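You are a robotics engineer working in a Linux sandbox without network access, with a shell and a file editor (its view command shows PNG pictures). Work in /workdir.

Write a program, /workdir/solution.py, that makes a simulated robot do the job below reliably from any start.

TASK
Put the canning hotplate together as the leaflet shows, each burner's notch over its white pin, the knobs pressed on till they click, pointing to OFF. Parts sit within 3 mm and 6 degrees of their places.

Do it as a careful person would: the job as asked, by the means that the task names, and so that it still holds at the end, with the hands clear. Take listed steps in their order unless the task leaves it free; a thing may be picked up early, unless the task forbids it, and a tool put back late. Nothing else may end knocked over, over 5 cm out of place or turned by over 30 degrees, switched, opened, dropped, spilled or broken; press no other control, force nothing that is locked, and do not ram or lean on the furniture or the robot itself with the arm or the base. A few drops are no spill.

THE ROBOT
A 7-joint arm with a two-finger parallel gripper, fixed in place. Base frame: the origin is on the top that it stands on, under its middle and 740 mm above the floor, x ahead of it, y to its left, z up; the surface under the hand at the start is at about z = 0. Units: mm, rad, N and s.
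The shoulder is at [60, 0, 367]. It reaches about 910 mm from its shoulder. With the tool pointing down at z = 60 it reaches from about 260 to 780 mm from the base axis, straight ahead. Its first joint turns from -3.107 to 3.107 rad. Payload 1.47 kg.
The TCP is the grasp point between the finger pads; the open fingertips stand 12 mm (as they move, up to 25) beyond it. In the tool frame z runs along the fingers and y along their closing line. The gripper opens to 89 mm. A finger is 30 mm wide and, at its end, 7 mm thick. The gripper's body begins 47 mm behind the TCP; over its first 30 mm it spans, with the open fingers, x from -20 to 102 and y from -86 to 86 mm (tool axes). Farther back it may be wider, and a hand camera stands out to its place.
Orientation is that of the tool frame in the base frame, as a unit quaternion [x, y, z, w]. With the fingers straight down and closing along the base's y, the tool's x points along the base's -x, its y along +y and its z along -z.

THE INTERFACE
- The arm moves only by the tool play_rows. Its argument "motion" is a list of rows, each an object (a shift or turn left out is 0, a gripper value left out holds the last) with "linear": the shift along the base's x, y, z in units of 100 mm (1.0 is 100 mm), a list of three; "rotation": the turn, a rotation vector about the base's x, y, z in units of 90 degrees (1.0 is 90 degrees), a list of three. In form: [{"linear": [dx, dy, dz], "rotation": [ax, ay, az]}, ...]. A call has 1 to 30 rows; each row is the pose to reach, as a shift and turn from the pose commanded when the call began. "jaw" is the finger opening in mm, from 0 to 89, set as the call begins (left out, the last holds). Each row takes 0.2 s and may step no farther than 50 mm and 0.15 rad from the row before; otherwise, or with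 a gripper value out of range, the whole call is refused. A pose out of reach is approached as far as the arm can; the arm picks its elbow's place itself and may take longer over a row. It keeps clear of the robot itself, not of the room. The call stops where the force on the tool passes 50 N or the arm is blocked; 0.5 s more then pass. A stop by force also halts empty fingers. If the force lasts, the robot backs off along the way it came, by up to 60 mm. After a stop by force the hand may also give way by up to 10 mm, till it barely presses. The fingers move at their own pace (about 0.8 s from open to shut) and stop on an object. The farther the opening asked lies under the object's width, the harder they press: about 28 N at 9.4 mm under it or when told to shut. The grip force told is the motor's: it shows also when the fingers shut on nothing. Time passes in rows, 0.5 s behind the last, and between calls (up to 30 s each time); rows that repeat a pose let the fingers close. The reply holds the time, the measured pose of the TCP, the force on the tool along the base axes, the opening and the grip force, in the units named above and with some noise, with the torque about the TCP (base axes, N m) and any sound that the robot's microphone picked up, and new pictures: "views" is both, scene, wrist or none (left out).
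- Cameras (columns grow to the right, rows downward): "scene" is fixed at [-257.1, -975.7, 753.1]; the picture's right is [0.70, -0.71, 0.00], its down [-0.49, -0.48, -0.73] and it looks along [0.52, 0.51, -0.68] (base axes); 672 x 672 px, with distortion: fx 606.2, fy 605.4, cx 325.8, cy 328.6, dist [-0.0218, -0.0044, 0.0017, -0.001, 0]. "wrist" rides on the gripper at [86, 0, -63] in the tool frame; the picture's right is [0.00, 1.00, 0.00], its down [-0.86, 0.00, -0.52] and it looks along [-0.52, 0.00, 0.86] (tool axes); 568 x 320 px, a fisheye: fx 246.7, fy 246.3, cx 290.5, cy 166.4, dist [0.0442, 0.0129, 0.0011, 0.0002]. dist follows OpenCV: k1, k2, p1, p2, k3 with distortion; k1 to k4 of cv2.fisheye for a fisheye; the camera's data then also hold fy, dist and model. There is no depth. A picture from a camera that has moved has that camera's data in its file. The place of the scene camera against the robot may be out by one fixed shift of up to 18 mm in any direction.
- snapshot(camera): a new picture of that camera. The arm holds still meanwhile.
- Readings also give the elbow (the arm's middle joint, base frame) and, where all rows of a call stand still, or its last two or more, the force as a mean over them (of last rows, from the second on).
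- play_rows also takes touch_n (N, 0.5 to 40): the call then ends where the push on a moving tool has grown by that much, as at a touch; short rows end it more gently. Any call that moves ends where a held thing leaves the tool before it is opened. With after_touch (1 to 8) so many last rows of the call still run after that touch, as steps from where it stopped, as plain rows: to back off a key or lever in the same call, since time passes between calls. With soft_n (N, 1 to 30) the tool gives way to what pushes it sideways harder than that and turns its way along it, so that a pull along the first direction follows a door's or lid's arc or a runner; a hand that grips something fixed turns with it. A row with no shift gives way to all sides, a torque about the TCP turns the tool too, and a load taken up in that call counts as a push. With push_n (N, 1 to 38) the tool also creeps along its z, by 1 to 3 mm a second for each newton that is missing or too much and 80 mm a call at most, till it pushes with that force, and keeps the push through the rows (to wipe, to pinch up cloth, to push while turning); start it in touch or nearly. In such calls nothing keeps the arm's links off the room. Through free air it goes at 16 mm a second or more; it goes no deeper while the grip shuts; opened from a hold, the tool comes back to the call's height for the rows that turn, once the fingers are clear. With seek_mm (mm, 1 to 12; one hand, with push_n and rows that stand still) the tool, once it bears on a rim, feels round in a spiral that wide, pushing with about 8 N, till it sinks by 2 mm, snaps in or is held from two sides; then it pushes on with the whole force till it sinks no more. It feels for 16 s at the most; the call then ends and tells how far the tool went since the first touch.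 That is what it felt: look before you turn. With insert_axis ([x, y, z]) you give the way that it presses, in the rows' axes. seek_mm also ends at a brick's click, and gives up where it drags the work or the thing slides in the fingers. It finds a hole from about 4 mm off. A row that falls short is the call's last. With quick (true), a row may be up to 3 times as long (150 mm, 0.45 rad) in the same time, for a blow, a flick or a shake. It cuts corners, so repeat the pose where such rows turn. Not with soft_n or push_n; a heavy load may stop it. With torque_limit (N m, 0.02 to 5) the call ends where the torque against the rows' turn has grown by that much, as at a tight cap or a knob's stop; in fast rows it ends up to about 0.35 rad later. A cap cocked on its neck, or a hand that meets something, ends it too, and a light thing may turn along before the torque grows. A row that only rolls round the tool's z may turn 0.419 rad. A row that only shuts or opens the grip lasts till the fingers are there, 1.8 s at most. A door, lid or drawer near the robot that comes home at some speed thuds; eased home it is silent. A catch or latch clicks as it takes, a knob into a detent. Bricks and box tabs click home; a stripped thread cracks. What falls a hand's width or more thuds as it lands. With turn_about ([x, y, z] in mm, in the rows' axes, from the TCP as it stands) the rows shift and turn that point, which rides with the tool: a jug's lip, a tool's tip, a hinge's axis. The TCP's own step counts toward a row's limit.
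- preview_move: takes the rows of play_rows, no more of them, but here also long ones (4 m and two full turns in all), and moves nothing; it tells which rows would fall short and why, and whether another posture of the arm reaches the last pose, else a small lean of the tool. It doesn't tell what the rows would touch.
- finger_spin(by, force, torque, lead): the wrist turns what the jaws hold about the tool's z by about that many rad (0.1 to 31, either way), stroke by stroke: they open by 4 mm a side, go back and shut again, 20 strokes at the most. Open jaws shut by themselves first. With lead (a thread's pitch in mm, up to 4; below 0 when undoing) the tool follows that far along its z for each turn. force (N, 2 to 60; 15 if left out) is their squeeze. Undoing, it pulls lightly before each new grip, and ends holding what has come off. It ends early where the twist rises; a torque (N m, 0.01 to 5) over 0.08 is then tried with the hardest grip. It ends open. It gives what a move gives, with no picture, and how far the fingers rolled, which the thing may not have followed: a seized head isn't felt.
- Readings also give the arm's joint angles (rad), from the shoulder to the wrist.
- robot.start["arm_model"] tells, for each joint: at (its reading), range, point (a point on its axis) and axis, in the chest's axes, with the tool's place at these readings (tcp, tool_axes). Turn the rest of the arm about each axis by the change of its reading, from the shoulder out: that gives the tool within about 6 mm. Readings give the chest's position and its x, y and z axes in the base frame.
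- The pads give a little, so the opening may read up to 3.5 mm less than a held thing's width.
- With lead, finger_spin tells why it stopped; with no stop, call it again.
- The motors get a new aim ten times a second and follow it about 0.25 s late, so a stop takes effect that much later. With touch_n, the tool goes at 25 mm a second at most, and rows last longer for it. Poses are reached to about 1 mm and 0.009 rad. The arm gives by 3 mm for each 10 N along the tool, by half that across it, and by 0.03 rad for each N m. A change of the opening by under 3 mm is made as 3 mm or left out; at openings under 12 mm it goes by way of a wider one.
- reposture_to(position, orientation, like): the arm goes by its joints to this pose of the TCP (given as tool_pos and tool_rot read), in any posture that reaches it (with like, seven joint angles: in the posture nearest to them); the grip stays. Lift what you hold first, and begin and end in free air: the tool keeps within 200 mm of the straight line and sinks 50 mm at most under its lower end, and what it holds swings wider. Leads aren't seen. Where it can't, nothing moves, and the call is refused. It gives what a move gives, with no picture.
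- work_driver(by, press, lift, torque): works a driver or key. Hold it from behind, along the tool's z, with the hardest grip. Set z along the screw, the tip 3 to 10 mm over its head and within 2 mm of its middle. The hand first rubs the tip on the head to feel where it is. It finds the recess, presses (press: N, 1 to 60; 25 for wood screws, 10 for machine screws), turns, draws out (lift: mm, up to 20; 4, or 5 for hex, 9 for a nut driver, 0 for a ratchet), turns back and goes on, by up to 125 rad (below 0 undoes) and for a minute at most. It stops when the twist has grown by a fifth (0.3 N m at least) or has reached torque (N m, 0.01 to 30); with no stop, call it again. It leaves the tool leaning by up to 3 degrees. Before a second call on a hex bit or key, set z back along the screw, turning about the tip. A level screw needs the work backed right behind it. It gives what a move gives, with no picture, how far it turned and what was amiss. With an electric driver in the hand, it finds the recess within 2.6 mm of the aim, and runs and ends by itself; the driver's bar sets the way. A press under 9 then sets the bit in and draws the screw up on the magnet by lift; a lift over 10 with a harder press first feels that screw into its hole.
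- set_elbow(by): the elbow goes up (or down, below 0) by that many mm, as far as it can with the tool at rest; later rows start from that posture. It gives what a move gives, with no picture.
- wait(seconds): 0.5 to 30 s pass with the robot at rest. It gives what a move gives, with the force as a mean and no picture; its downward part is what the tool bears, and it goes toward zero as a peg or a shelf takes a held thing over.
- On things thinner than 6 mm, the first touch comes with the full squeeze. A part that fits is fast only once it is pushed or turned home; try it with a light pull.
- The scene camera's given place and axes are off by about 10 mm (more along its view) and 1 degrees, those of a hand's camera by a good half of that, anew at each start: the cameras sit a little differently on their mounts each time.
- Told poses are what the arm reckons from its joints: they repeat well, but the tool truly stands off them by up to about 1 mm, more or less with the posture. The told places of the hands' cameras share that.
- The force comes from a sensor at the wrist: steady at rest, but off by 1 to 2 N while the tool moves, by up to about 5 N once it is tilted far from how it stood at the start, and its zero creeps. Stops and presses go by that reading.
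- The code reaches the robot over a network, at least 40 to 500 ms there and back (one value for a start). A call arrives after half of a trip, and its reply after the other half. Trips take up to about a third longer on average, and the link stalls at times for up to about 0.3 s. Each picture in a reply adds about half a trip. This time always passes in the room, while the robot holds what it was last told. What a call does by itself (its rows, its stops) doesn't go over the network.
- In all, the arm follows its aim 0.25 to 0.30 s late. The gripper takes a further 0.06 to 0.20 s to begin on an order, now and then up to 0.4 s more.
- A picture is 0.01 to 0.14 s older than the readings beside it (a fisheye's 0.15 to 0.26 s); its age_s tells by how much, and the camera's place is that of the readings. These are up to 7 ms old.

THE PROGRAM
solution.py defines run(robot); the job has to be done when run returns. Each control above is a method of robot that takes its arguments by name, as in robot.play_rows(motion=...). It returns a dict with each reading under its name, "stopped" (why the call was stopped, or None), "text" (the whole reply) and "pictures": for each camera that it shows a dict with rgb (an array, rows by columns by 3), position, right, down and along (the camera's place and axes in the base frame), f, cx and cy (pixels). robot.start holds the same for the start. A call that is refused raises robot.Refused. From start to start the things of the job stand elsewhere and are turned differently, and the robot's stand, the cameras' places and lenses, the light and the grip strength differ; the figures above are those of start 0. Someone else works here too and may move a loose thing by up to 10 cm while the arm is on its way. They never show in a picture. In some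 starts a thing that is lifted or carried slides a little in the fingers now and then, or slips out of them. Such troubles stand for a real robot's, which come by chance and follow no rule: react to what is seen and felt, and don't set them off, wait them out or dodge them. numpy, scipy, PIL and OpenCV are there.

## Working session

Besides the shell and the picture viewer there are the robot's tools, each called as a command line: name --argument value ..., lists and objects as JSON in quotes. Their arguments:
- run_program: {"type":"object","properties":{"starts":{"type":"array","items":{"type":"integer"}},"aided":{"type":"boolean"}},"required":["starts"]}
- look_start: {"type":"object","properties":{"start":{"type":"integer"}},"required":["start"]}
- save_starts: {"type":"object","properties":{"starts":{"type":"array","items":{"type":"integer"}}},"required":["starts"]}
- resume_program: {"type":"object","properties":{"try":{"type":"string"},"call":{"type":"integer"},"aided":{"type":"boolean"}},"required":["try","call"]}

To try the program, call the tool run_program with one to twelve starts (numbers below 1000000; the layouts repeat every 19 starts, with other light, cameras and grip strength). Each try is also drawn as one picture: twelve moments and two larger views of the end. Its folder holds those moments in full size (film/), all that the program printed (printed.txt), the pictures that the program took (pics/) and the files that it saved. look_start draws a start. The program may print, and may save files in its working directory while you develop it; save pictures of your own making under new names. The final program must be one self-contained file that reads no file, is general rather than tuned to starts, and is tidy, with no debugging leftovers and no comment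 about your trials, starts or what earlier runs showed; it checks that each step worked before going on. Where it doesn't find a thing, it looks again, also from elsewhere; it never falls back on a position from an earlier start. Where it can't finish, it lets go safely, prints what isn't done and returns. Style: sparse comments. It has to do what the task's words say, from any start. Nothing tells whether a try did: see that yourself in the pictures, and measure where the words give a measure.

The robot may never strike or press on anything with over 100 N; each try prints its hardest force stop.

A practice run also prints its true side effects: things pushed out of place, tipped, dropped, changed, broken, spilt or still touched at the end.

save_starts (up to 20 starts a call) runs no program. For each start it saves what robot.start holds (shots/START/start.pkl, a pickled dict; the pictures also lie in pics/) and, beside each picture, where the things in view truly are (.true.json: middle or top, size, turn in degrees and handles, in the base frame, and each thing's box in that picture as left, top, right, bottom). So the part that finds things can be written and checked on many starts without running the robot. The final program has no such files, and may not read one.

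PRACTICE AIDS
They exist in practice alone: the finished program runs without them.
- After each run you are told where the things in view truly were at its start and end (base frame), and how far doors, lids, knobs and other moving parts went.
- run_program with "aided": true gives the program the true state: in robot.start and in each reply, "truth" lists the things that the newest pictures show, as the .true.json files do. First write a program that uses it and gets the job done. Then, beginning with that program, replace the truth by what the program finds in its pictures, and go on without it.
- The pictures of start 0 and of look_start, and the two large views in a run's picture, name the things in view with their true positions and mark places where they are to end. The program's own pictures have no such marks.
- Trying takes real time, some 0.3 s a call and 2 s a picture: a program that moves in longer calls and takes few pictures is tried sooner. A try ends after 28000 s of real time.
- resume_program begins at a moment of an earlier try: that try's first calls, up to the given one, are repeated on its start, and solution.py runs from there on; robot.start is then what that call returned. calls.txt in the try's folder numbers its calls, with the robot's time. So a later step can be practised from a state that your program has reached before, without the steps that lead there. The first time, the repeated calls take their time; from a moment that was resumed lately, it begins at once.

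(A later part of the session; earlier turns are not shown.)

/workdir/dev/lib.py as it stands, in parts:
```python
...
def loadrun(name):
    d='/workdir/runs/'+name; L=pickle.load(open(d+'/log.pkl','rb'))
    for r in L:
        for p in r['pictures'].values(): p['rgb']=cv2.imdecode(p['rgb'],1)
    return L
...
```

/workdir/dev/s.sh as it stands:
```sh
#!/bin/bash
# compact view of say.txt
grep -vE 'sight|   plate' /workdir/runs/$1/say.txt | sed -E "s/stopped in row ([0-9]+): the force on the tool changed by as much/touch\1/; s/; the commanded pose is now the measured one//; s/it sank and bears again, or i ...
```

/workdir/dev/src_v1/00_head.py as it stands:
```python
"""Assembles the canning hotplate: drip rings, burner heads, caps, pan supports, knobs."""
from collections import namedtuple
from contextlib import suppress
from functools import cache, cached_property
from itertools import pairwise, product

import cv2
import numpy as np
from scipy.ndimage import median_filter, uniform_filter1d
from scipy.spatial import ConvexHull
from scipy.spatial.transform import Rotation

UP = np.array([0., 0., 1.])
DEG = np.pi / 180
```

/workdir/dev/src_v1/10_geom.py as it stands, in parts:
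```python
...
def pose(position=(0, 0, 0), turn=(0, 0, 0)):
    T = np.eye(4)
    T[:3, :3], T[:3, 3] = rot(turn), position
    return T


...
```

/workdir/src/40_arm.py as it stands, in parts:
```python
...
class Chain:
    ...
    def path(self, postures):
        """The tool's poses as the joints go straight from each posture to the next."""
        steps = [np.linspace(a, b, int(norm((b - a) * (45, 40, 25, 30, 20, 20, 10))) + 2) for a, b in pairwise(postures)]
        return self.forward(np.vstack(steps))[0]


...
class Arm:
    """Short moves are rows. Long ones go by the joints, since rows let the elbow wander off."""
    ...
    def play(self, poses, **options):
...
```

run_program --starts '[21,22,24,25,26,29,30,31,32,37]' --aided true

```text
start 21: the program ran to its end; ended at 416 s after 221 calls; force stops 0; side effects: none; picture: runs/020_start21/film.png
truly, at the start (base frame, mm): canning hotplate middle [286.0, -334.0, 40.0], turned -92.0 degrees; drip ring middle [187.0, 55.0, 16.0], turned -90.0 degrees; large burner head middle [285.0, -580.0, 19.0], turned -125.0 degrees; large burner cap middle [380.0, -80.0, 16.0], turned -90.0 degrees; pan support middle [436.0, 89.0, 28.0], turned -146.0 degrees; drip ring middle [159.0, -761.0, 16.0], turned 27.0 degrees; small burner head middle [287.0, -104.0, 19.0], turned 36.0 degrees; small burner cap middle [380.0, -580.0, 16.0], turned -90.0 degrees; pan support middle [348.0, -713.0, 32.0], turned -90.0 degrees; canning hotplate knob middle [180.0, -80.0, 21.0], turned -50.0 degrees; canning hotplate knob middle [138.0, -562.0, 21.0], turned 4.0 degrees; second burner board middle [275.0, -665.0, 4.0], turned -90.0 degrees
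truly, at the end (base frame, mm): canning hotplate middle [286.0, -334.0, 40.0], turned -92.0 degrees; drip ring middle [309.0, -249.0, 66.0], turned -152.0 degrees; large burner cap middle [308.0, -249.0, 84.0], turned -122.0 degrees; pan support middle [309.0, -249.0, 82.0], turned 178.0 degrees; drip ring middle [303.0, -421.0, 66.0], turned 55.0 degrees; small burner head middle [304.0, -421.0, 71.0], turned -91.0 degrees; small burner cap middle [304.0, -421.0, 84.0], turned -91.0 degrees; pan support middle [304.0, -422.0, 82.0], turned -92.0 degrees; canning hotplate knob middle [198.0, -246.0, 73.0], turned -92.0 degrees; canning hotplate knob middle [193.0, -418.0, 73.0], turned -92.0 degrees; canning hotplate leaflet middle [530.0, -330.0, 133.0], turned -90.0 degrees; burner board middle [275.0, 5.0, 4.0], turned -90.0 degrees
calls 222 real 882 cpu 31 sim 416.2

start 22: the program ran to its end; ended at 461 s after 236 calls; force stops 0; side effects: none; picture: runs/020_start22/film.png
truly, at the start (base frame, mm): canning hotplate middle [283.0, -337.0, 40.0], turned -88.0 degrees; drip ring middle [187.0, 55.0, 16.0], turned -90.0 degrees; large burner head middle [285.0, -580.0, 19.0], turned -125.0 degrees; large burner cap middle [380.0, -80.0, 16.0], turned -90.0 degrees; pan support middle [371.0, 93.0, 28.0], turned 56.0 degrees; drip ring middle [183.0, -770.0, 16.0], turned -62.0 degrees; small burner head middle [282.0, -100.0, 19.0], turned -139.0 degrees; small burner cap middle [372.0, -598.0, 16.0], turned -144.0 degrees; pan support middle [383.0, -726.0, 28.0], turned -102.0 degrees; canning hotplate knob middle [180.0, -80.0, 21.0], turned -50.0 degrees; canning hotplate knob middle [175.0, -588.0, 21.0], turned 17.0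 degrees; canning hotplate leaflet middle [534.0, -358.0, 133.0], turned -89.0 degrees; second burner board middle [275.0, -665.0, 4.0], turned -90.0 degrees; burner board middle [275.0, 5.0, 4.0], turned -90.0 degrees
truly, at the end (base frame, mm): canning hotplate middle [283.0, -337.0, 40.0], turned -88.0 degrees; drip ring middle [302.0, -250.0, 66.0], turned -163.0 degrees; large burner head middle [301.0, -251.0, 71.0], turned -87.0 degrees; large burner cap middle [301.0, -251.0, 84.0], turned -163.0 degrees; pan support middle [301.0, -250.0, 82.0], turned 2.0 degrees; drip ring middle [306.0, -423.0, 66.0], turned -44.0 degrees; small burner head middle [306.0, -422.0, 71.0], turned -88.0 degrees; small burner cap middle [307.0, -423.0, 84.0], turned -143.0 degrees; pan support middle [306.0, -423.0, 82.0], turned -178.0 degrees; canning hotplate knob middle [190.0, -254.0, 73.0], turned -89.0 degrees; canning hotplate knob middle [195.0, -426.0, 73.0], turned -89.0 degrees; canning hotplate leaflet middle [534.0, -358.0, 133.0], turned -89.0 degrees; burner board middle [275.0, 5.0, 4.0], turned -90.0 degrees
calls 236 real 945 cpu 29 sim 461.4

start 24: the program ran to its end; ended at 414 s after 225 calls; force stops 0; side effects: none; picture: runs/020_start24/film.png
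truly, at the start (base frame, mm): canning hotplate middle [270.0, -330.0, 40.0], turned -90.0 degrees; drip ring middle [187.0, 55.0, 16.0], turned -90.0 degrees; large burner head middle [285.0, -580.0, 19.0], turned -125.0 degrees; large burner cap middle [380.0, -80.0, 16.0], turned -90.0 degrees; pan support middle [408.0, 50.0, 28.0], turned -101.0 degrees; drip ring middle [184.0, -769.0, 16.0], turned 169.0 degrees; small burner head middle [288.0, -30.0, 19.0], turned -85.0 degrees; small burner cap middle [380.0, -580.0, 16.0], turned -90.0 degrees; pan support middle [348.0, -713.0, 32.0], turned -90.0 degrees; canning hotplate knob middle [180.0, -80.0, 21.0], turned -50.0 degrees; canning hotplate knob middle [178.0, -602.0, 21.0], turned -109.0 degrees; canning hotplate leaflet middle [538.0, -340.0, 133.0], turned -90.0 degrees
truly, at the end (base frame, mm): canning hotplate middle [270.0, -330.0, 40.0], turned -90.0 degrees; drip ring middle [290.0, -244.0, 66.0], turned -165.0 degrees; large burner head middle [290.0, -244.0, 71.0], turned -89.0 degrees; large burner cap middle [290.0, -244.0, 84.0], turned -135.0 degrees; pan support middle [290.0, -244.0, 82.0], turned -180.0 degrees; drip ring middle [290.0, -416.0, 66.0], turned -177.0 degrees; small burner head middle [290.0, -416.0, 71.0], turned -89.0 degrees; small burner cap middle [290.0, -416.0, 84.0], turned -90.0 degrees; pan support middle [290.0, -416.0, 82.0], turned -90.0 degrees; canning hotplate knob middle [179.0, -244.0, 73.0], turned -90.0 degrees; canning hotplate knob middle [179.0, -416.0, 73.0], turned -90.0 degrees; canning hotplate leaflet middle [538.0, -340.0, 133.0], turned -90.0 degrees; burner board middle [275.0, 5.0, 4.0], turned -90.0 degrees
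calls 226 real 888 cpu 27 sim 414.4

start 25: the program ran to its end; ended at 472 s after 233 calls; force stops 0; side effects: none; picture: runs/020_start25/film.png
truly, at the start (base frame, mm): canning hotplate middle [283.0, -341.0, 40.0], turned -89.0 degrees; drip ring middle [187.0, 55.0, 16.0], turned -90.0 degrees; large burner head middle [285.0, -580.0, 19.0], turned -125.0 degrees; large burner cap middle [380.0, -80.0, 16.0], turned -90.0 degrees; pan support middle [385.0, 110.0, 28.0], turned -24.0 degrees; drip ring middle [165.0, -748.0, 16.0], turned -180.0 degrees; small burner head middle [257.0, -99.0, 19.0], turned 9.0 degrees; small burner cap middle [380.0, -580.0, 16.0], turned -90.0 degrees; pan support middle [348.0, -713.0, 32.0], turned -90.0 degrees; canning hotplate knob middle [180.0, -80.0, 21.0], turned -50.0 degrees; canning hotplate knob middle [198.0, -592.0, 21.0], turned 71.0 degrees; canning hotplate leaflet middle [530.0, -330.0, 133.0], turned -90.0 degrees; burner board middle [275.0, 5.0, 4.0], turned -90.0 degrees
truly, at the end (base frame, mm): canning hotplate middle [283.0, -341.0, 40.0], turned -89.0 degrees; drip ring middle [302.0, -255.0, 66.0], turned -149.0 degrees; large burner head middle [303.0, -255.0, 71.0], turned -90.0 degrees; large burner cap middle [302.0, -254.0, 84.0], turned -119.0 degrees; pan support middle [303.0, -255.0, 82.0], turned -89.0 degrees; drip ring middle [305.0, -427.0, 66.0], turned -163.0 degrees; small burner head middle [305.0, -426.0, 71.0], turned -90.0 degrees; small burner cap middle [305.0, -426.0, 84.0], turned -89.0 degrees; pan support middle [305.0, -427.0, 82.0], turned -90.0 degrees; canning hotplate knob middle [191.0, -256.0, 73.0], turned -89.0 degrees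; canning hotplate knob middle [194.0, -428.0, 73.0], turned -89.0 degrees; canning hotplate leaflet middle [530.0, -330.0, 133.0], turned -90.0 degrees; burner board middle [275.0, 5.0, 4.0], turned -90.0 degrees; second burner board middle [275.0, -665.0, 4.0], turned -90.0 degrees
calls 234 real 1131 cpu 28 sim 472.4

start 26: the program ran to its end; ended at 463 s after 226 calls; force stops 0; side effects: none; picture: runs/020_start26/film.png
truly, at the start (base frame, mm): canning hotplate middle [289.0, -337.0, 40.0], turned -90.0 degrees; drip ring middle [187.0, 55.0, 16.0], turned -90.0 degrees; large burner head middle [264.0, -580.0, 19.0], turned 103.0 degrees; large burner cap middle [366.0, -80.0, 16.0], turned -168.0 degrees; pan support middle [377.0, 47.0, 32.0], turned -168.0 degrees; drip ring middle [160.0, -749.0, 16.0], turned -39.0 degrees; small burner head middle [285.0, -80.0, 19.0], turned -55.0 degrees; small burner cap middle [380.0, -580.0, 16.0], turned -90.0 degrees; pan support middle [373.0, -745.0, 28.0], turned -100.0 degrees; canning hotplate knob middle [180.0, -80.0, 21.0], turned -50.0 degrees; canning hotplate knob middle [83.0, -568.0, 13.0], turned -180.0 degrees; canning hotplate leaflet middle [530.0, -330.0, 133.0], turned -90.0 degrees
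truly, at the end (base frame, mm): canning hotplate middle [289.0, -337.0, 40.0], turned -90.0 degrees; drip ring middle [308.0, -251.0, 66.0], turned -165.0 degrees; large burner head middle [309.0, -251.0, 71.0], turned -89.0 degrees; large burner cap middle [309.0, -251.0, 84.0], turned 147.0 degrees; pan support middle [309.0, -251.0, 82.0], turned -179.0 degrees; drip ring middle [310.0, -424.0, 66.0], turned -10.0 degrees; small burner head middle [310.0, -423.0, 71.0], turned -89.0 degrees; small burner cap middle [310.0, -423.0, 84.0], turned -89.0 degrees; pan support middle [310.0, -423.0, 82.0], turned -179.0 degrees; canning hotplate knob middle [198.0, -252.0, 73.0], turned -91.0 degrees; canning hotplate knob middle [199.0, -424.0, 73.0], turned -89.0 degrees; canning hotplate leaflet middle [530.0, -330.0, 133.0], turned -90.0 degrees; burner board middle [275.0, 5.0, 4.0], turned -90.0 degrees
calls 227 real 1085 cpu 36 sim 463.0

start 29: the program ran to its end; ended at 431 s after 225 calls; force stops 0; side effects: none; picture: runs/020_start29/film.png
truly, at the start (base frame, mm): canning hotplate middle [270.0, -330.0, 40.0], turned -90.0 degrees; drip ring middle [187.0, 55.0, 16.0], turned -90.0 degrees; large burner head middle [237.0, -570.0, 19.0], turned 161.0 degrees; large burner cap middle [395.0, -65.0, 16.0], turned 82.0 degrees; pan support middle [364.0, 103.0, 28.0], turned -76.0 degrees; drip ring middle [145.0, -752.0, 16.0], turned 126.0 degrees; small burner head middle [285.0, -80.0, 19.0], turned -55.0 degrees; small burner cap middle [351.0, -600.0, 16.0], turned -79.0 degrees; pan support middle [397.0, -745.0, 28.0], turned -129.0 degrees; canning hotplate knob middle [180.0, -80.0, 21.0], turned -50.0 degrees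; canning hotplate knob middle [75.0, -591.0, 13.0], turned -168.0 degrees; canning hotplate leaflet middle [530.0, -330.0, 133.0], turned -90.0 degrees; burner board middle [275.0, 5.0, 4.0], turned -90.0 degrees; yellow napkin middle [541.0, 122.0, 21.0], its own corners [[591.0, 222.0, 6.0], [538.0, 141.0, 1.0], [531.0, 23.0, 1.0], [547.0, 140.0, 64.0]], 17% lying open
truly, at the end (base frame, mm): canning hotplate middle [270.0, -330.0, 40.0], turned -90.0 degrees; drip ring middle [291.0, -244.0, 66.0], turned -163.0 degrees; large burner cap middle [290.0, -244.0, 84.0], turned 36.0 degrees; pan support middle [291.0, -245.0, 82.0], turned -180.0 degrees; drip ring middle [290.0, -416.0, 66.0], turned 156.0 degrees; small burner head middle [290.0, -416.0, 71.0], turned -89.0 degrees; small burner cap middle [291.0, -416.0, 84.0], turned -79.0 degrees; pan support middle [291.0, -416.0, 82.0], turned -90.0 degrees; canning hotplate knob middle [179.0, -244.0, 73.0], turned -90.0 degrees; canning hotplate knob middle [179.0, -416.0, 73.0], turned -90.0 degrees; canning hotplate leaflet middle [530.0, -330.0, 133.0], turned -90.0 degrees; burner board middle [275.0, 5.0, 4.0], turned -90.0 degrees
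calls 226 real 898 cpu 28 sim 431.2

start 30: the program ran to its end; ended at 690 s after 301 calls; force stops 0; side effects: none; picture: runs/020_start30/film.png
truly, at the start (base frame, mm): canning hotplate middle [270.0, -330.0, 40.0], turned -90.0 degrees; drip ring middle [187.0, 55.0, 16.0], turned -90.0 degrees; large burner head middle [274.0, -590.0, 19.0], turned -122.0 degrees; large burner cap middle [380.0, -80.0, 16.0], turned -90.0 degrees; pan support middle [425.0, 61.0, 28.0], turned 77.0 degrees; drip ring middle [152.0, -720.0, 16.0], turned 75.0 degrees; small burner head middle [311.0, -113.0, 19.0], turned 3.0 degrees; small burner cap middle [369.0, -585.0, 16.0], turned -87.0 degrees; pan support middle [420.0, -698.0, 28.0], turned 4.0 degrees; canning hotplate knob middle [256.0, -82.0, 21.0], turned 9.0 degrees; canning hotplate knob middle [169.0, -595.0, 21.0], turned -127.0 degrees; canning hotplate leaflet middle [535.0, -321.0, 133.0], turned -90.0 degrees; burner board middle [275.0, 5.0, 4.0], turned -90.0 degrees
truly, at the end (base frame, mm): canning hotplate middle [269.0, -330.0, 40.0], turned -90.0 degrees; drip ring middle [290.0, -244.0, 66.0], turned -165.0 degrees; large burner head middle [290.0, -244.0, 71.0], turned -90.0 degrees; large burner cap middle [380.0, -80.0, 16.0], turned -90.0 degrees; pan support middle [425.0, 61.0, 28.0], turned 77.0 degrees; drip ring middle [289.0, -416.0, 66.0], turned 90.0 degrees; small burner head middle [284.0, -411.0, 88.0], turned -29.0 degrees; small burner cap middle [369.0, -585.0, 16.0], turned -87.0 degrees; pan support middle [420.0, -698.0, 28.0], turned 4.0 degrees; canning hotplate knob middle [256.0, -82.0, 21.0], turned 9.0 degrees; canning hotplate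 knob middle [169.0, -595.0, 21.0], turned -127.0 degrees; canning hotplate leaflet middle [535.0, -321.0, 133.0], turned -90.0 degrees; burner board middle [275.0, 5.0, 4.0], turned -90.0 degrees
Trouble: the small burner head does not sit right
Trouble: the small burner head was not gripped
Trouble: the small burner head was not gripped
Trouble: the small burner head was not gripped
Trouble: the small burner head was not found
Trouble: the small burner head was not found
Not done: the small burner head on the right
Not done: the large burner cap on the left
Not done: the small burner cap on the right
Not done: the pan support on the left
Not done: the pan support on the right
Not done: the knob on the left
Not done: the knob on the right
calls 292 real 1117 cpu 41 sim 689.7

start 31: the program ran to its end; ended at 437 s after 220 calls; force stops 0; side effects: none; picture: runs/020_start31/film.png
truly, at the start (base frame, mm): canning hotplate middle [332.0, -187.0, 40.0], turned -91.0 degrees; drip ring middle [237.0, 205.0, 16.0], turned -90.0 degrees; large burner head middle [335.0, -430.0, 19.0], turned -125.0 degrees; large burner cap middle [430.0, 70.0, 16.0], turned -90.0 degrees; pan support middle [484.0, 214.0, 28.0], turned -95.0 degrees; drip ring middle [183.0, -576.0, 16.0], turned 48.0 degrees; small burner head middle [335.0, 70.0, 19.0], turned -55.0 degrees; small burner cap middle [430.0, -430.0, 16.0], turned -90.0 degrees; pan support middle [438.0, -589.0, 28.0], turned -121.0 degrees; canning hotplate knob middle [230.0, 70.0, 21.0], turned -50.0 degrees; canning hotplate knob middle [222.0, -438.0, 21.0], turned 157.0 degrees; second burner board middle [325.0, -515.0, 4.0], turned -90.0 degrees; canning hotplate leaflet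 middle [585.0, -157.0, 133.0], turned -91.0 degrees
truly, at the end (base frame, mm): canning hotplate middle [332.0, -187.0, 40.0], turned -91.0 degrees; drip ring middle [353.0, -102.0, 66.0], turned -166.0 degrees; large burner head middle [353.0, -101.0, 71.0], turned -90.0 degrees; large burner cap middle [353.0, -101.0, 84.0], turned -120.0 degrees; pan support middle [353.0, -102.0, 82.0], turned 179.0 degrees; drip ring middle [351.0, -274.0, 66.0], turned 78.0 degrees; small burner head middle [351.0, -274.0, 71.0], turned -91.0 degrees; small burner cap middle [351.0, -273.0, 84.0], turned -91.0 degrees; pan support middle [351.0, -273.0, 82.0], turned -91.0 degrees; canning hotplate knob middle [242.0, -100.0, 73.0], turned -91.0 degrees; canning hotplate knob middle [240.0, -272.0, 73.0], turned -90.0 degrees; canning hotplate leaflet middle [585.0, -157.0, 133.0], turned -91.0 degrees; second burner board middle [325.0, -515.0, 4.0], turned -90.0 degrees; burner board middle [325.0, 155.0, 4.0], turned -90.0 degrees
calls 221 real 1070 cpu 27 sim 436.9

start 32: the program ran to its end; ended at 504 s after 260 calls; force stops 0; side effects: none; picture: runs/020_start32/film.png
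truly, at the start (base frame, mm): canning hotplate middle [278.0, -233.0, 40.0], turned -91.0 degrees; drip ring middle [187.0, 155.0, 16.0], turned -90.0 degrees; large burner head middle [285.0, -480.0, 19.0], turned -125.0 degrees; large burner cap middle [407.0, 31.0, 16.0], turned 9.0 degrees; pan support middle [367.0, 207.0, 28.0], turned 47.0 degrees; drip ring middle [180.0, -607.0, 16.0], turned 81.0 degrees; small burner head middle [285.0, 20.0, 19.0], turned -55.0 degrees; small burner cap middle [380.0, -480.0, 16.0], turned -90.0 degrees; pan support middle [374.0, -653.0, 28.0], turned -108.0 degrees; canning hotplate knob middle [180.0, 20.0, 21.0], turned -50.0 degrees; canning hotplate knob middle [161.0, -504.0, 21.0], turned 33.0 degrees; canning hotplate leaflet middle [530.0, -230.0, 133.0], turned -90.0 degrees; burner board middle [275.0, 105.0, 4.0], turned -90.0 degrees; yellow napkin middle [541.0, 222.0, 21.0], its own corners [[591.0, 321.0, 6.0], [539.0, 241.0, 1.0], [532.0, 123.0, 1.0], [547.0, 240.0, 64.0]], 17% lying open
truly, at the end (base frame, mm): canning hotplate middle [278.0, -233.0, 40.0], turned -91.0 degrees; drip ring middle [300.0, -147.0, 66.0], turned -167.0 degrees; large burner head middle [300.0, -148.0, 71.0], turned -92.0 degrees; large burner cap middle [300.0, -148.0, 84.0], turned -40.0 degrees; pan support middle [301.0, -147.0, 82.0], turned -1.0 degrees; drip ring middle [296.0, -319.0, 66.0], turned 111.0 degrees; small burner head middle [296.0, -320.0, 71.0], turned -91.0 degrees; small burner cap middle [296.0, -319.0, 84.0], turned -91.0 degrees; pan support middle [296.0, -319.0, 82.0], turned -91.0 degrees; canning hotplate knob middle [189.0, -145.0, 73.0], turned -91.0 degrees; canning hotplate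 knob middle [185.0, -317.0, 73.0], turned -92.0 degrees; canning hotplate leaflet middle [530.0, -230.0, 133.0], turned -90.0 degrees; second burner board middle [275.0, -565.0, 4.0], turned -90.0 degrees; burner board middle [275.0, 105.0, 4.0], turned -90.0 degrees
Trouble: the large burner cap slipped out of the fingers
Trouble: the large burner cap has moved
calls 261 real 1148 cpu 39 sim 504.2

start 37: the program ran to its end; ended at 511 s after 249 calls; force stops 0; side effects: none; picture: runs/020_start37/film.png
truly, at the start (base frame, mm): canning hotplate middle [288.0, -337.0, 40.0], turned -92.0 degrees; drip ring middle [187.0, 55.0, 16.0], turned -90.0 degrees; large burner head middle [285.0, -580.0, 19.0], turned -125.0 degrees; large burner cap middle [380.0, -80.0, 16.0], turned -90.0 degrees; pan support middle [372.0, 141.0, 28.0], turned -16.0 degrees; drip ring middle [166.0, -761.0, 16.0], turned 179.0 degrees; small burner head middle [353.0, 5.0, 19.0], turned 121.0 degrees; small burner cap middle [380.0, -580.0, 16.0], turned -90.0 degrees; pan support middle [357.0, -764.0, 28.0], turned -22.0 degrees; canning hotplate knob middle [180.0, -80.0, 21.0], turned -50.0 degrees; canning hotplate knob middle [126.0, -568.0, 21.0], turned -12.0 degrees; second burner board middle [275.0, -665.0, 4.0], turned -90.0 degrees
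truly, at the end (base frame, mm): canning hotplate middle [288.0, -337.0, 40.0], turned -92.0 degrees; drip ring middle [310.0, -252.0, 66.0], turned -165.0 degrees; large burner head middle [309.0, -251.0, 71.0], turned -92.0 degrees; large burner cap middle [309.0, -251.0, 84.0], turned -124.0 degrees; pan support middle [310.0, -252.0, 82.0], turned -92.0 degrees; drip ring middle [305.0, -424.0, 66.0], turned -152.0 degrees; small burner head middle [306.0, -424.0, 71.0], turned -92.0 degrees; small burner cap middle [305.0, -423.0, 84.0], turned -72.0 degrees; pan support middle [304.0, -424.0, 82.0], turned -2.0 degrees; canning hotplate knob middle [199.0, -249.0, 73.0], turned -91.0 degrees; canning hotplate knob middle [194.0, -421.0, 73.0], turned -92.0 degrees; canning hotplate leaflet middle [533.0, -324.0, 133.0], turned -90.0 degrees; burner board middle [275.0, 5.0, 4.0], turned -90.0 degrees; second burner board middle [275.0, -665.0, 4.0], turned -90.0 degrees
Trouble: the small burner cap has moved
calls 250 real 1354 cpu 38 sim 510.7
```

```bash
cd /workdir; ls runs | tail -12; grep -E "SWING|NO ROUTE|REFUSED|REVIEW|HARD" runs/020*/say.txt | grep -v "SWING None [4-9]" | cut -c10-200; dev/s.sh 020_start30 220 | sed -n '/plan small burner head/,$p' | head -40
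```

```text
018_start9
019_start14
020_start21
020_start22
020_start24
020_start25
020_start26
020_start29
020_start30
020_start31
020_start32
020_start37
start22/say.txt:[29 t54] REFUSED it found no way there; nothing moved
start22/say.txt:[29 t54] SWING refused: it found no way there; nothing moved 0.0 [-1.7 -1.2 -0.   2.9 -0.   1.4  0.3] [-1.   0.9 -0.2  1.  -0.3  0.8  0.8] [-1.707, -1.239, -0.024, 2.946, -0.0
start24/say.txt:[9 t15] SWING None 2.5 [-1.3  0.2  0.   2.2  0.4  0.9 -2.4] [-0.5  0.  -0.   2.4 -0.6  0.9 -0.9] [-0.702, 0.014, 0.201, 2.44, -0.6, 0.874, -0.951]
start24/say.txt:[109 t204] SWING None 1.4000000000000057 [-0.2 -0.1 -0.   2.8  0.   0.4 -2.6] [-0.8 -0.   0.   2.7 -0.   0.4 -2.4] [-0.497, -0.042, -0.325, 2.733, -0.035, 0.447, -2.361]
start25/say.txt:[208 t408] HARD gap 0.5 ["stopped in row 25: the force on the tool changed by as much as was asked; the commanded pose now lies on the row's line, as far along as the tool got
start25/say.txt:[213 t424] HARD gap 0.8 ["stopped in row 25: the force on the tool changed by as much as was asked; the commanded pose now lies on the row's line, as far along as the tool got
start25/say.txt:[218 t448] HARD gap -1.2 ['heard: snap']
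start26/say.txt:[8 t16] SWING None 2.6999999999999993 [-1.3  0.3  0.1  2.2  0.4  0.9 -2.4] [-0.5  0.  -0.   2.4 -0.6  0.9 -1. ] [-0.665, 0.044, 0.182, 2.405, -0.606, 0.88, -0.953]
start26/say.txt:[32 t72] SWING None 10.700000000000003 [ 0.4  0.1 -0.   3.1  0.1  0.1  1.6] [ 0.4 -0.2 -0.   2.8  0.   0.6  1.7] [0.356, -0.18, 0.003, 2.847, 0.009, 0.576, 1.656]
start26/say.txt:[33 t74] SWING None 2.5 [ 0.4 -0.2  0.   2.8  0.   0.6  1.7] [-0.2 -0.   0.   2.7  0.   0.5  1.7] [0.03, -0.016, -0.262, 2.663, -0.003, 0.543, 1.728]
start26/say.txt:[104 t216] SWING None 2.299999999999983 [-0.4 -0.   0.1  2.7  0.3  0.6 -2.4] [-0.9  0.1  0.   2.6  0.4  0.6 -2.2] [-0.693, 0.054, -0.178, 2.59, 0.365, 0.607, -2.241]
start26/say.txt:[207 t425] HARD gap 1.3 ["stopped in row 25: the force on the tool changed by as much as was asked; the commanded pose now lies on the row's line, as far along as the tool got
start26/say.txt:[212 t440] HARD gap -0.5 ['heard: snap', "stopped in row 25: the force on the tool changed by as much as was asked; the commanded pose now lies on the row's line, as far along
start29/say.txt:[11 t20] SWING None 2.599999999999998 [-1.3  0.3  0.1  2.2  0.4  0.9 -2.4] [-0.5  0.  -0.   2.4 -0.6  0.9 -1. ] [-0.689, 0.031, 0.188, 2.423, -0.607, 0.876, -0.944]
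start29/say.txt:[109 t206] SWING None 2.4000000000000057 [-0.2 -0.   0.   2.7 -0.   0.4 -2.5] [-0.8 -0.  -0.   2.7  0.   0.4 -2.4] [-0.52, -0.037, -0.297, 2.728, -0.023, 0.45, -2.37]
start30/say.txt:[8 t18] SWING None 3.0999999999999996 [-1.3  0.3  0.   2.2  0.4  0.9 -2.4] [-0.5  0.  -0.   2.4 -0.6  0.9 -1. ] [-0.689, 0.037, 0.183, 2.417, -0.606, 0.878, -0.949]
start30/say.txt:[92 t207] NO ROUTE
start30/say.txt:[153 t346] REFUSED it found no way there; nothing moved
start30/say.txt:[153 t346] SWING refused: it found no way there; nothing moved 0.0 [ 0.1 -1.2  0.1  2.9 -0.1  1.2  0.9] [-0.4 -0.8 -0.   2.8  0.   1.1 -0.4] [0.086, -1.168, 0.059, 2.943, -0.1
start30/say.txt:[157 t360] REFUSED it found no way there; nothing moved
start30/say.txt:[157 t360] SWING refused: it found no way there; nothing moved 0.0 [-0.9 -0.2 -0.1  2.8  0.4  0.6 -1.8] [-0.6 -0.8  0.1  2.7 -0.3  1.   1.2] [-0.88, -0.202, -0.096, 2.761, 0.3
start30/say.txt:[201 t464] REFUSED it found no way there; nothing moved
start30/say.txt:[201 t464] SWING refused: it found no way there; nothing moved 0.0 [-2.  -0.8 -0.1  2.   0.1  2.1 -1. ] [-1.4 -0.7  0.   2.  -0.   1.9  0.2] [-1.979, -0.808, -0.059, 2.046, 0.
start30/say.txt:[206 t479] REFUSED it found no way there; nothing moved
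start30/say.txt:[206 t479] SWING refused: it found no way there; nothing moved 0.0 [-0.7 -0.4  0.1  2.7 -0.3  0.8  1.7] [-0.6 -0.9  0.1  2.7 -0.3  1.1  1.2] [-0.702, -0.389, 0.054, 2.749, -0.
start30/say.txt:[218 t508] REFUSED it found no way there; nothing moved
start30/say.txt:[218 t508] SWING refused: it found no way there; nothing moved 0.0 [-0.8 -0.6 -0.   2.9 -0.   0.7  0. ] [-0.6 -0.8  0.1  2.7 -0.3  1.1  1.2] [-0.789, -0.579, -0.017, 2.857, -0
start30/say.txt:[233 t544] REFUSED it found no way there; nothing moved
start30/say.txt:[233 t544] SWING refused: it found no way there; nothing moved 0.0 [-1.8 -1.3  0.   3.   0.   1.5  0.3] [-1.3 -1.   0.   2.9 -0.1  1.2  0.5] [-1.836, -1.312, 0.007, 2.964, 0.0
start30/say.txt:[237 t557] REFUSED it found no way there; nothing moved
start30/say.txt:[237 t557] SWING refused: it found no way there; nothing moved 0.0 [-0.9 -0.2  0.2  2.9 -0.4  0.2  1. ] [-0.6 -0.8  0.1  2.7 -0.3  1.   1.2] [-0.92, -0.166, 0.162, 2.939, -0.4
start30/say.txt:[256 t599] REFUSED it found no way there; nothing moved
start30/say.txt:[256 t599] SWING refused: it found no way there; nothing moved 0.0 [-0.9 -0.2 -0.   2.7  0.4  0.6 -1.8] [-0.6 -0.8  0.1  2.7 -0.3  1.   1.2] [-0.925, -0.166, -0.038, 2.721, 0.
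start30/say.txt:[272 t642] REFUSED it found no way there; nothing moved
start30/say.txt:[272 t642] SWING refused: it found no way there; nothing moved 0.0 [-1.8 -1.3  0.   3.   0.   1.5  0.3] [-1.3 -0.9  0.   2.8 -0.1  1.2  0.9] [-1.836, -1.326, 0.003, 2.971, 0.0
start30/say.txt:[277 t656] REFUSED it found no way there; nothing moved
start30/say.txt:[277 t656] SWING refused: it found no way there; nothing moved 0.0 [-0.7 -0.3  0.1  2.7 -0.3  0.7  1.7] [-0.6 -0.8  0.1  2.7 -0.3  1.   1.2] [-0.705, -0.274, 0.056, 2.693, -0.
start31/say.txt:[8 t16] SWING None 3.0 [-0.9  0.1  0.   2.4  0.5  0.9 -2.5] [-0.1  0.  -0.   2.4 -0.5  1.  -0.8] [-0.393, 0.024, 0.297, 2.414, -0.494, 0.99, -0.752]
start31/say.txt:[32 t61] SWING None 1.5 [ 0.9 -0.1 -0.   2.7 -0.1  0.5  1.7] [ 0.2 -0.  -0.   2.7 -0.   0.5  1.7] [0.562, -0.01, -0.319, 2.684, -0.042, 0.475, 1.73]
start31/say.txt:[205 t411] HARD gap -5.0 ['heard: snap']
start31/say.txt:[212 t423] SWING None 2.400000000000034 [-0.9 -0.2 -0.1  3.   0.5  0.7 -2.5] [-1.2  0.   0.   2.6  0.3  0.6 -2.3] [-0.962, 0.021, -0.192, 2.641, 0.351, 0.599, -2.3]
start32/say.txt:[33 t62] NO ROUTE
start37/say.txt:[33 t71] SWING None 11.100000000000009 [ 0.5  0.1 -0.1  3.1 -0.2  0.1  1.6] [ 0.5 -0.6  0.   2.4 -0.   1.4  1.5] [0.443, -0.614, 0.007, 2.443, -0.009, 1.408, 1.504]
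start37/say.txt:[229 t462] HARD gap 0.5 ["stopped in row 25: the force on the tool changed by as much as was asked; the commanded pose now lies on the row's line, as far along as the tool got
start37/say.txt:[234 t486] HARD gap -1.7 ['heard: snap']
[85 t193] plan small burner head cost 1.7 = 0.5 + 0.5 + 0.6 rolls 117 61 lean 0
[88 t199] take small burner head [310.5 -116.3 8.4] tilt 7.0 m 0.59 n 3 moved [0.2 -0.3 -0.5 -0.8 -0.5 -1.] ERR [-0.2 -2. 0.4] tilt 0 yaw -1.1
[91 t205] shut 43.6 26.3 None [-0.6 0.5 0.3 -0. -0. -0.1] [-0.5, 0.0, 0.3]
[92 t207] NO ROUTE
[96 t216] hand m 0.90 [-1.4 0.7 -1. 0.8 2.5 1.] [-0.3, 0.1, -1.7] ERR [-1.3 -0.6 -0.8] tilt 5 yaw -2.0
[97 t221] down gap 6.3 [0.4 -0.1 6.3 -0.1 0.2 0.] touch16 [-1.1, -0.2, -0.2] [0.05, -0.02, -0.02]
[98 t230] seek gap -3.1 ['mean force: [-1.96, -0.29, 5.6]', 'went: [-3.9, -1.8, -2.5]', 'stopped in row 5: the held thing left the tool']
[101 t234] sits small burner head m 0.12 [2.5 -1.9 -0. -0.3 3.2 -37.8] ERR [-5. -10.1 -12.6] tilt 47 yaw -54.2
[103 t238] sits small burner head m 0.23 [3.7 -4.2 -2.5 -0.1 4.6 3.3] ERR [-6.6 -8. -15.2] tilt 47 yaw -12.8
[105 t244] sits small burner head m 0.12 [0.6 -1. 1.8 -0.4 -0. 7.6] ERR [-2.7 -11.2 -10.9] tilt 47 yaw -8.5
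[105 t244] TROUBLE the small burner head does not sit right
[107 t247] plan small burner head cost 1.1 = 0.5 + 0.0 + 0.6 rolls -91 -119 lean 0
[110 t252] take small burner head [290.7 -407.3 69.5] tilt 2.1 m 0.55 n 2 moved [-0.3 -0.5 1.4 -2.4 3.1 -0.7] ERR [-0.1 -2.7 -3.5] tilt 47 yaw 12.0
[113 t258] shut 26.4 28.1 None [0.8 -2.6 -4.7 0.3 -0.1 0.3] [-0.6, -0.9, 7.8]
[115 t262] TROUBLE the small burner head was not gripped
[121 t275] plan small burner head cost 1.2 = 0.5 + 0.0 + 0.6 rolls -77 -119 lean 0
[124 t283] take small burner head [287.5 -410.9 71.] tilt 2.1 m 0.59 n 3 moved [-1.2 0.7 4.9 -0.9 3.5 -6.7] ERR [1.1 -3.1 -1.] tilt 39 yaw -2.4
[127 t289] shut 22.8 28.4 None [1. -2.4 -5.3 0.6 -0. 0.1] [-1.2, 0.5, 9.4]
[129 t294] TROUBLE the small burner head was not gripped
[135 t307] plan small burner head cost 1.3 = 1.0 + 0.0 + 0.2 rolls -65 -119 lean 0
[138 t315] take small burner head [286.4 -409.5 72.1] tilt 9.0 m 0.52 n 3 moved [-2.6 0.3 9. -7. 7.4 -8.7] ERR [2.3 -3.2 -1.] tilt 45 yaw -3.1
[141 t322] shut 18.8 27.5 None [1.1 -2.1 -6.4 0.4 0.2 -0.2] [-1.3, 0.8, 9.9]
[143 t326] TROUBLE the small burner head was not gripped
[153 t346] REFUSED it found no way there; nothing moved
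[153 t346] SWING refused: it found no way there; nothing moved 0.0 [0.1 -1.2 0.1 2.9 -0.1 1.2 0.9] [-0.4 -0.8 -0. 2.8 0. 1.1 -0.4] [0.086, -1.168, 0.059, 2.943, -0.11, 1.229, 0.88]
[157 t360] REFUSED it found no way there; nothing moved
[157 t360] SWING refused: it found no way there; nothing moved 0.0 [-0.9 -0.2 -0.1 2.8 0.4 0.6 -1.8] [-0.6 -0.8 0.1 2.7 -0.3 1. 1.2] [-0.88, -0.202, -0.096, 2.761, 0.351, 0.588, -1.775]
[201 t464] REFUSED it found no way there; nothing moved
[201 t464] SWING refused: it found no way there; nothing moved 0.0 [-2. -0.8 -0.1 2. 0.1 2.1 -1.] [-1.4 -0.7 0. 2. -0. 1.9 0.2] [-1.979, -0.808, -0.059, 2.046, 0.091, 2.117, -1.045]
[206 t479] REFUSED it found no way there; nothing moved
[206 t479] SWING refused: it found no way there; nothing moved 0.0 [-0.7 -0.4 0.1 2.7 -0.3 0.8 1.7] [-0.6 -0.9 0.1 2.7 -0.3 1.1 1.2] [-0.702, -0.389, 0.054, 2.749, -0.269, 0.778, 1.665]
[218 t508] TROUBLE the small burner head was not found
[218 t508] REFUSED it found no way there; nothing moved
[218 t508] SWING refused: it found no way there; nothing moved 0.0 [-0.8 -0.6 -0. 2.9 -0. 0.7 0.] [-0.6 -0.8 0.1 2.7 -0.3 1.1 1.2] [-0.789, -0.579, -0.017, 2.857, -0.017, 0.656, 0.007]
[233 t544] REFUSED it found no way there; nothing moved
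[233 t544] SWING refused: it found no way there; nothing moved 0.0 [-1.8 -1.3 0. 3. 0. 1.5 0.3] [-1.3 -1. 0. 2.9 -0.1 1.2 0.5] [-1.836, -1.312, 0.007, 2.964, 0.005, 1.494, 0.264]
[237 t557] REFUSED it found no way there; nothing moved
[237 t557] SWING refused: it found no way there; nothing moved 0.0 [-0.9 -0.2 0.2 2.9 -0.4 0.2 1.] [-0.6 -0.8 0.1 2.7 -0.3 1. 1.2] [-0.92, -0.166, 0.162, 2.939, -0.426, 0.206, 0.983]
[256 t599] REFUSED it found no way there; nothing moved
[256 t599] SWING refused: it found no way there; nothing moved 0.0 [-0.9 -0.2 -0. 2.7 0.4 0.6 -1.8] [-0.6 -0.8 0.1 2.7 -0.3 1. 1.2] [-0.925, -0.166, -0.038, 2.721, 0.37, 0.597, -1.782]
```

```bash
cd /workdir; for s in 25 26 31 37; do echo == $s; dev/s.sh 020_start$s 200 | sed -n '/plan knob/,$p' | grep -E "plan|down|press|HARD|hand|sits knob" | sed -E "s/; the commanded pose now.*//; s/mean force/F/" | cut -c1-170; done; for s in 21 22 24 29 32; do dev/s.sh 020_start$s 200 | grep -E "plan knob|press"| cut -c1-120; done
```

```text
== 25
[175 t341] plan knob cost 6.8 = 3.9 + 1.4 + 1.5 rolls 72 62 lean 24
[186 t360] hand m 1.00 [-0.8 -0.6 0.2 -0.8 1.1 0.1] [0.1, 0.1, -0.2] ERR [-1.6 -0.7 -0.9] tilt 2 yaw -0.0
[187 t364] down gap 10.3 [0.3 -0.5 10.3 0.2 0.1 0.] touch14 [-0.1, 0.2, 0.3] [-0.04, 0.01, 0.01]
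[188 t367] press gap -0.5 ['F: [-2.36, 1.65, 9.76]', 'went: [-1.1, 0.8, -10.6]', 'heard: snap', 'stopped in row 10: sank']
[191 t371] sits knob m 1.00 [0.2 0. -0.1 0. 0.1 0.4] ERR [0.3 -0.5 -0.1] tilt 0 yaw 0.2
[195 t377] plan knob cost 1.7 = 1.0 + 0.0 + 0.2 rolls 58 -107 lean 0
[205 t396] hand m 0.92 [0.9 0.1 -0.5 0.6 -0.3 -0.4] [0.1, 0.2, -0.3] ERR [-0.9 -0.1 -0.4] tilt 1 yaw -0.5
[206 t399] down gap 9.7 [0.3 -0.6 9.7 -0.2 -0.1 -0.3] touch13 [0.3, 0.1, -0.1] [-0.04, 0.03, -0.01]
[207 t402] press gap 0.4 ['F: [-0.09, 2.72, 9.77]', 'went: [0.0, 0.3, -9.1]', 'stopped in row 10: sank']
[208 t408] HARD gap 0.5 ["touch25 as was asked
[210 t411] hand m 0.95 [0.3 0.2 0. 0.2 -0.2 -0.] [0.5, 0.2, -0.7] ERR [0.2 0. -0.6] tilt 1 yaw -0.3
[211 t414] down gap 9.4 [0.7 -0.2 9.4 0.3 0. 0.2] touch13 [0.6, 0.2, -0.3] [-0.04, 0.04, 0.0]
[212 t419] press gap 0.9 ['F: [0.05, 2.8, 8.92]', 'went: [0.0, 0.8, -8.6]', 'stopped in row 10: sank']
[213 t424] HARD gap 0.8 ["touch25 as was asked
[215 t427] hand m 0.93 [0.1 0.3 0. 0.2 -0.1 0.] [0.3, -0.1, -0.6] ERR [-0.6 0. -0.5] tilt 0 yaw -0.0
[216 t431] down gap 8.9 [1.2 -0.1 8.9 0.1 -0.1 0.1] touch13 [1.2, -0.4, -0.9] [-0.03, 0.06, 0.0]
[217 t442] press gap 0.4 ['F: [1.52, 1.54, 8.11]', 'went: [1.0, 0.7, 0.2]', 'stopped in row 10: sank']
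[218 t448] HARD gap -1.2 ['heard: snap']
[221 t452] sits knob m 0.96 [0.9 -0.6 -0.1 0.5 -0.7 1.5] ERR [-1.4 -0.2 1.1] tilt 0 yaw 1.5
[224 t458] sits knob m 0.96 [0.2 0. -0. -0.4 -0.8 -0.6] ERR [-0.1 0.4 0.3] tilt 0 yaw -0.8
[226 t462] sits knob m 0.96 [0.2 0. -0. -0.4 -0.9 0.1] ERR [-1.1 0.1 0.7] tilt 0 yaw -0.1
== 26
[174 t348] plan knob cost 6.9 = 3.9 + 1.5 + 1.5 rolls 72 60 lean 24
[185 t368] hand m 1.00 [-0.7 -0.6 0.1 -0.5 1.6 0.2] [-0.2, 0.2, 0.0] ERR [-1.2 -0.4 -0.7] tilt 2 yaw -0.1
[186 t372] down gap 9.7 [-0.3 0.2 9.7 -0.2 0.1 -0.] touch14 [0.1, 0.3, 0.0] [-0.04, 0.01, 0.03]
[187 t381] press gap -5.2 ['F: [-1.97, 0.31, 10.89]', 'went: [0.3, 0.2, -6.3]', 'heard: snap', 'stopped in row 10: sank']
[190 t385] sits knob m 1.00 [-0.1 0.1 -0.3 -0.1 -1.4 -0.7] ERR [-0.3 0.1 -0.] tilt 0 yaw 0.9
[194 t393] plan knob cost 1.4 = 1.0 + 0.0 + 0.2 rolls -1 72 lean 0
[204 t411] hand m 0.98 [-1. -0.3 0.2 0. 0.5 -0.2] [0.0, -0.1, 0.2] ERR [-0.5 -0.3 0.7] tilt 0 yaw 0.2
[205 t414] down gap 10.3 [-0.3 -0.7 10.3 -0.2 0.1 0.1] touch13 [-0.2, 0.3, 0.6] [-0.01, -0.03, 0.01]
[206 t419] press gap 1.4 ['F: [-0.9, 2.88, 9.38]', 'went: [0.5, 0.3, -8.9]', 'stopped in row 10: sank']
[207 t425] HARD gap 1.3 ["touch25 as was asked
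[209 t428] hand m 1.00 [-0.2 0.1 -0.2 0.6 0.3 -0.3] [0.0, -0.1, -0.3] ERR [-0.1 -1. 0.2] tilt 1 yaw -0.9
[210 t431] down gap 9.8 [-0.1 0.2 9.8 0.3 -0.1 -0.1] touch12 [-0.4, 0.1, 0.3] [0.0, -0.02, 0.01]
[211 t434] press gap 1.0 ['F: [-0.76, 2.49, 10.17]', 'went: [0.0, 0.4, -8.7]', 'stopped in row 10: sank']
[212 t440] HARD gap -0.5 ['heard: snap', "touch25 as was asked
[215 t444] sits knob m 0.99 [-0.1 0.2 -0.1 -0.2 0.8 0.4] ERR [-0.4 0.1 -0.1] tilt 0 yaw 0.2
[217 t448] sits knob m 0.95 [-0.1 0. -0. 0.1 0. -0.8] ERR [-0.5 0.1 0.4] tilt 0 yaw 0.8
[219 t451] sits knob m 0.97 [-0.2 0.1 -0.2 -0.2 -0.2 0.1] ERR [-0.4 0.1 -0.] tilt 0 yaw -0.3
== 31
[172 t339] plan knob cost 1.7 = 1.4 + 0.0 + 0.3 rolls 15 27 lean 16
[183 t359] hand m 0.86 [0.1 -0.4 -1. 0.5 -0. -0.1] [-0.1, 0.2, 0.7] ERR [0.7 -1.1 -0.6] tilt 0 yaw 0.4
[184 t362] down gap 12.4 [-0.2 -0.7 12.4 0.1 0.2 -0.2] touch11 [-0.3, 0.6, 1.3] [-0.03, -0.04, 0.01]
[185 t370] press gap 1.3 ['F: [-2.37, 1.33, 9.03]', 'went: [1.1, 0.4, -1.5]', 'heard: snap', 'stopped in row 10: sank']
[188 t373] sits knob m 0.97 [-0.5 -0. -0.2 0.4 0.8 -0.4] ERR [0.8 -0.7 -0.3] tilt 0 yaw 0.2
[192 t380] plan knob cost 1.5 = 1.0 + 0.0 + 0.2 rolls -43 56 lean 0
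[202 t399] hand m 1.00 [-0.9 -0.5 0.2 -0.1 0.5 -0.3] [0.0, 0.0, 0.4] ERR [0.2 -1.6 -0.1] tilt 0 yaw 0.1
[203 t402] down gap 10.5 [0.4 0.2 10.5 0.3 0.1 -0.] touch14 [-0.4, -0.1, 0.3] [-0.04, -0.03, 0.0]
[204 t405] press gap -0.5 ['F: [-1.49, 1.84, 11.74]', 'went: [-0.5, 0.6, -11.0]', 'stopped in row 10: sank']
[205 t411] HARD gap -5.0 ['heard: snap']
[208 t415] sits knob m 0.99 [0.3 0.6 0. 0. 0.6 0.2] ERR [0.7 -1.2 0.2] tilt 0 yaw -0.2
[211 t420] sits knob m 0.97 [0.1 -0.1 0.2 -0.1 -0.4 -0.5] ERR [0.8 -0.7 0.1] tilt 0 yaw 0.0
[213 t424] sits knob m 1.00 [-0. -0.1 0.1 0.1 0.3 0.8] ERR [0.6 -1.3 0.1] tilt 0 yaw 0.2
== 37
[196 t388] plan knob cost 6.9 = 3.9 + 1.5 + 1.5 rolls 73 58 lean 24
[207 t407] hand m 0.92 [-1.2 -0.5 0.3 -0.8 1.5 0.3] [-0.1, -0.1, -0.6] ERR [-0.6 -0. -1.2] tilt 2 yaw -0.1
[208 t411] down gap 9.7 [-0.2 0.5 9.7 0.1 0. 0.3] touch14 [-0.2, -0.1, -0.4] [-0.03, 0.02, 0.0]
[209 t421] press gap -0.6 ['F: [-1.29, 1.31, 7.77]', 'went: [-0.5, -0.5, -1.2]', 'heard: snap', 'stopped in row 10: sank']
[212 t425] sits knob m 0.97 [1. 0.3 -0. 0.1 0.4 0.5] ERR [0.7 0. -0.4] tilt 0 yaw 0.1
[216 t432] plan knob cost 1.5 = 1.0 + 0.0 + 0.2 rolls -18 -109 lean 0
[226 t450] hand m 0.95 [0.1 0.3 -0.2 0. -0.2 0.1] [-0.6, -0.1, -0.4] ERR [0.2 -0.3 -1.5] tilt 0 yaw -0.0
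[227 t454] down gap 9.3 [-0. -0.1 9.3 0.2 0.1 -0.2] touch14 [-0.3, 0.0, 0.0] [0.0, -0.09, -0.01]
[228 t457] press gap 0.4 ['F: [-0.75, 3.21, 10.21]', 'went: [-0.5, -0.2, -8.7]', 'stopped in row 10: sank']
[229 t462] HARD gap 0.5 ["touch25 as was asked
[231 t465] hand m 0.91 [0.5 0. -0.2 0.1 -0.4 -0.] [-0.6, 0.0, -0.7] ERR [0.5 0.2 -1.1] tilt 0 yaw 0.3
[232 t470] down gap 4.6 [0.9 0. 4.6 -0.1 0.2 0.3] touch16 [0.7, -0.6, -1.1] [-0.04, -0.14, -0.02]
[233 t480] press gap 0.3 ['F: [0.19, 0.96, 8.39]', 'went: [0.9, 0.3, 0.3]', 'stopped in row 10: sank']
[234 t486] HARD gap -1.7 ['heard: snap']
[237 t490] sits knob m 0.96 [1.2 -0.3 -0.6 0. -0.5 -0.1] ERR [0.4 0.9 -0.4] tilt 0 yaw 0.5
[240 t496] sits knob m 0.95 [0.3 0.1 -0.1 -0.6 -0.5 -0.1] ERR [0.1 0.9 -0.5] tilt 0 yaw -0.5
[242 t500] sits knob m 0.97 [0.3 0.1 -0.3 -0.5 -1. -0.9] ERR [0.2 -0.6 -0.4] tilt 0 yaw -0.4
[173 t323] plan knob cost 7.2 = 3.9 + 1.7 + 1.5 rolls 75 58 lean 24
[186 t354] press gap -0.7 ['mean force: [-0.18, 1.05, 9.78]', 'went: [-0.9, 0.2, -1.0]', 'heard: snap', 'stopped in row 
[193 t366] plan knob cost 1.5 = 1.0 + 0.0 + 0.2 rolls -4 -109 lean 0
[206 t391] press gap -0.1 ['mean force: [-0.29, 3.11, 9.31]', 'went: [-1.0, 0.2, -10.2]', 'heard: snap', 'stopped in row
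[189 t367] plan knob cost 6.1 = 1.9 + 2.8 + 1.4 rolls 71 63 lean 24
[202 t394] press gap -0.4 ['mean force: [-2.23, 1.44, 9.85]', 'went: [0.0, 0.2, -10.4]', 'heard: snap', 'stopped in row 
[209 t404] plan knob cost 1.5 = 1.0 + 0.0 + 0.2 rolls 6 -106 lean 0
[221 t437] press gap -1.1 ['mean force: [1.07, 1.23, 8.34]', 'went: [0.1, 0.7, -1.4]', 'heard: snap', 'stopped in row 10
[179 t329] plan knob cost 6.4 = 1.9 + 2.9 + 1.5 rolls 70 62 lean 24
[192 t354] press gap -0.5 ['mean force: [-2.22, 0.93, 11.1]', 'went: [-0.3, 0.2, -10.0]', 'heard: snap', 'stopped in row
[199 t364] plan knob cost 1.3 = 1.0 + 0.0 + 0.2 rolls 60 74 lean 0
[211 t392] press gap -0.4 ['mean force: [-0.33, 2.11, 8.77]', 'went: [-0.1, 0.7, -1.5]', 'heard: snap', 'stopped in row 
[178 t336] plan knob cost 6.0 = 1.9 + 2.5 + 1.6 rolls 70 62 lean 24
[192 t366] press gap -0.7 ['mean force: [-1.69, 1.39, 8.88]', 'went: [-0.9, 0.2, -10.3]', 'heard: snap', 'stopped in row
[199 t378] plan knob cost 1.4 = 1.0 + 0.0 + 0.2 rolls 12 74 lean 0
[211 t409] press gap -0.5 ['mean force: [-0.8, 1.52, 8.15]', 'went: [-0.7, 0.4, -1.5]', 'heard: snap', 'stopped in row 1
[213 t405] plan knob cost 4.5 = 1.9 + 1.0 + 1.5 rolls 28 45 lean 24
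[226 t434] press gap -0.8 ['mean force: [-1.81, 1.0, 9.22]', 'went: [-0.7, 0.5, -10.5]', 'heard: snap', 'stopped in row 
[233 t444] plan knob cost 1.6 = 1.0 + 0.0 + 0.2 rolls 22 -113 lean 0
[245 t480] press gap -1.0 ['mean force: [0.97, 0.41, 9.37]', 'went: [0.1, 0.6, -1.2]', 'heard: snap', 'stopped in row 10
```

```bash
cd /workdir; cat src/00_head.py src/10_geom.py src/20_view.py src/25_room.py src/40_arm.py | grep -v '# DEV$' > solution.py; cat >> solution.py <<'E'

def run(robot):
    np.set_printoptions(precision=1, suppress=True, linewidth=200)
    arm = Arm(robot); T = arm.tool; rest = np.array([.3, .1, -.1])
    for k in range(1, 22):
        f = arm.reply['ft_force'] - rest
        if arm.clicks or f[2] > 46: break
        shift = np.r_[f[:2] * .15, -min(1.2, (48 - f[2]) * .25)]
        arm.play([pose(shift) @ arm.tool] * 2)
        print(k, (arm.tool - T)[:3,3], arm.reply['ft_force'], arm.reply['wrist_torque'], arm.clicks, arm.reply['stopped'])
E
python3 - <<'E'
import sys; sys.path.insert(0,'/workdir/dev')
from lib import *
L=loadrun('020_start25')
for i in (207,208): print(L[i]['kw'].keys(), L[i]['text'][-700:], '\n')
E
```

```text
dict_keys(['motion', 'push_n', 'seek_mm', 'insert_axis']) t: 402.4
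tool_pos: [192.0, -427.8, 104.8]
tool_rot: [-0.01, 1.0, -0.003, 0.0]
ft_force: [0.1, 2.1, 5.9]
mean force: [-0.09, 2.72, 9.77]
wrist_torque: [-0.01, 0.09, -0.01]
width: 12.0
grasp_force: 27.8
joint angles: [-1.213, 0.351, -0.054, 2.335, 0.038, 0.45, 1.824]
elbow: [109.9, -140.9, 623.8]
joints allow a turn about the tool's z of: [1.92, -5.585]
the tool went since the first touch: [0.0, 0.3, -9.1]
chest position: [-0.0, 0.1, 367.2]
chest axes: [[1.0, 0.0, 0.0], [0.0, 1.0, 0.0], [0.0, 0.0, 1.0]]
stopped in row 10: it sank and bears again, or is held from two sides; the commanded pose is now the measured one 

dict_keys(['motion', 'touch_n']) t: 408.1
tool_pos: [192.2, -428.2, 104.9]
tool_rot: [-0.009, 1.0, -0.002, -0.001]
ft_force: [0.2, 1.5, 3.0]
wrist_torque: [-0.06, 0.02, 0.0]
width: 12.0
grasp_force: 28.0
joint angles: [-1.206, 0.353, -0.059, 2.33, 0.042, 0.459, 1.822]
elbow: [111.0, -142.1, 624.3]
joints allow a turn about the tool's z of: [1.92, -5.585]
chest position: [-0.0, 0.1, 367.2]
chest axes: [[1.0, 0.0, 0.0], [0.0, 1.0, -0.0001], [0.0, 0.0001, 1.0]]
stopped in row 25: the force on the tool changed by as much as was asked; the commanded pose now lies on the row's line, as far along as the tool got 
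```

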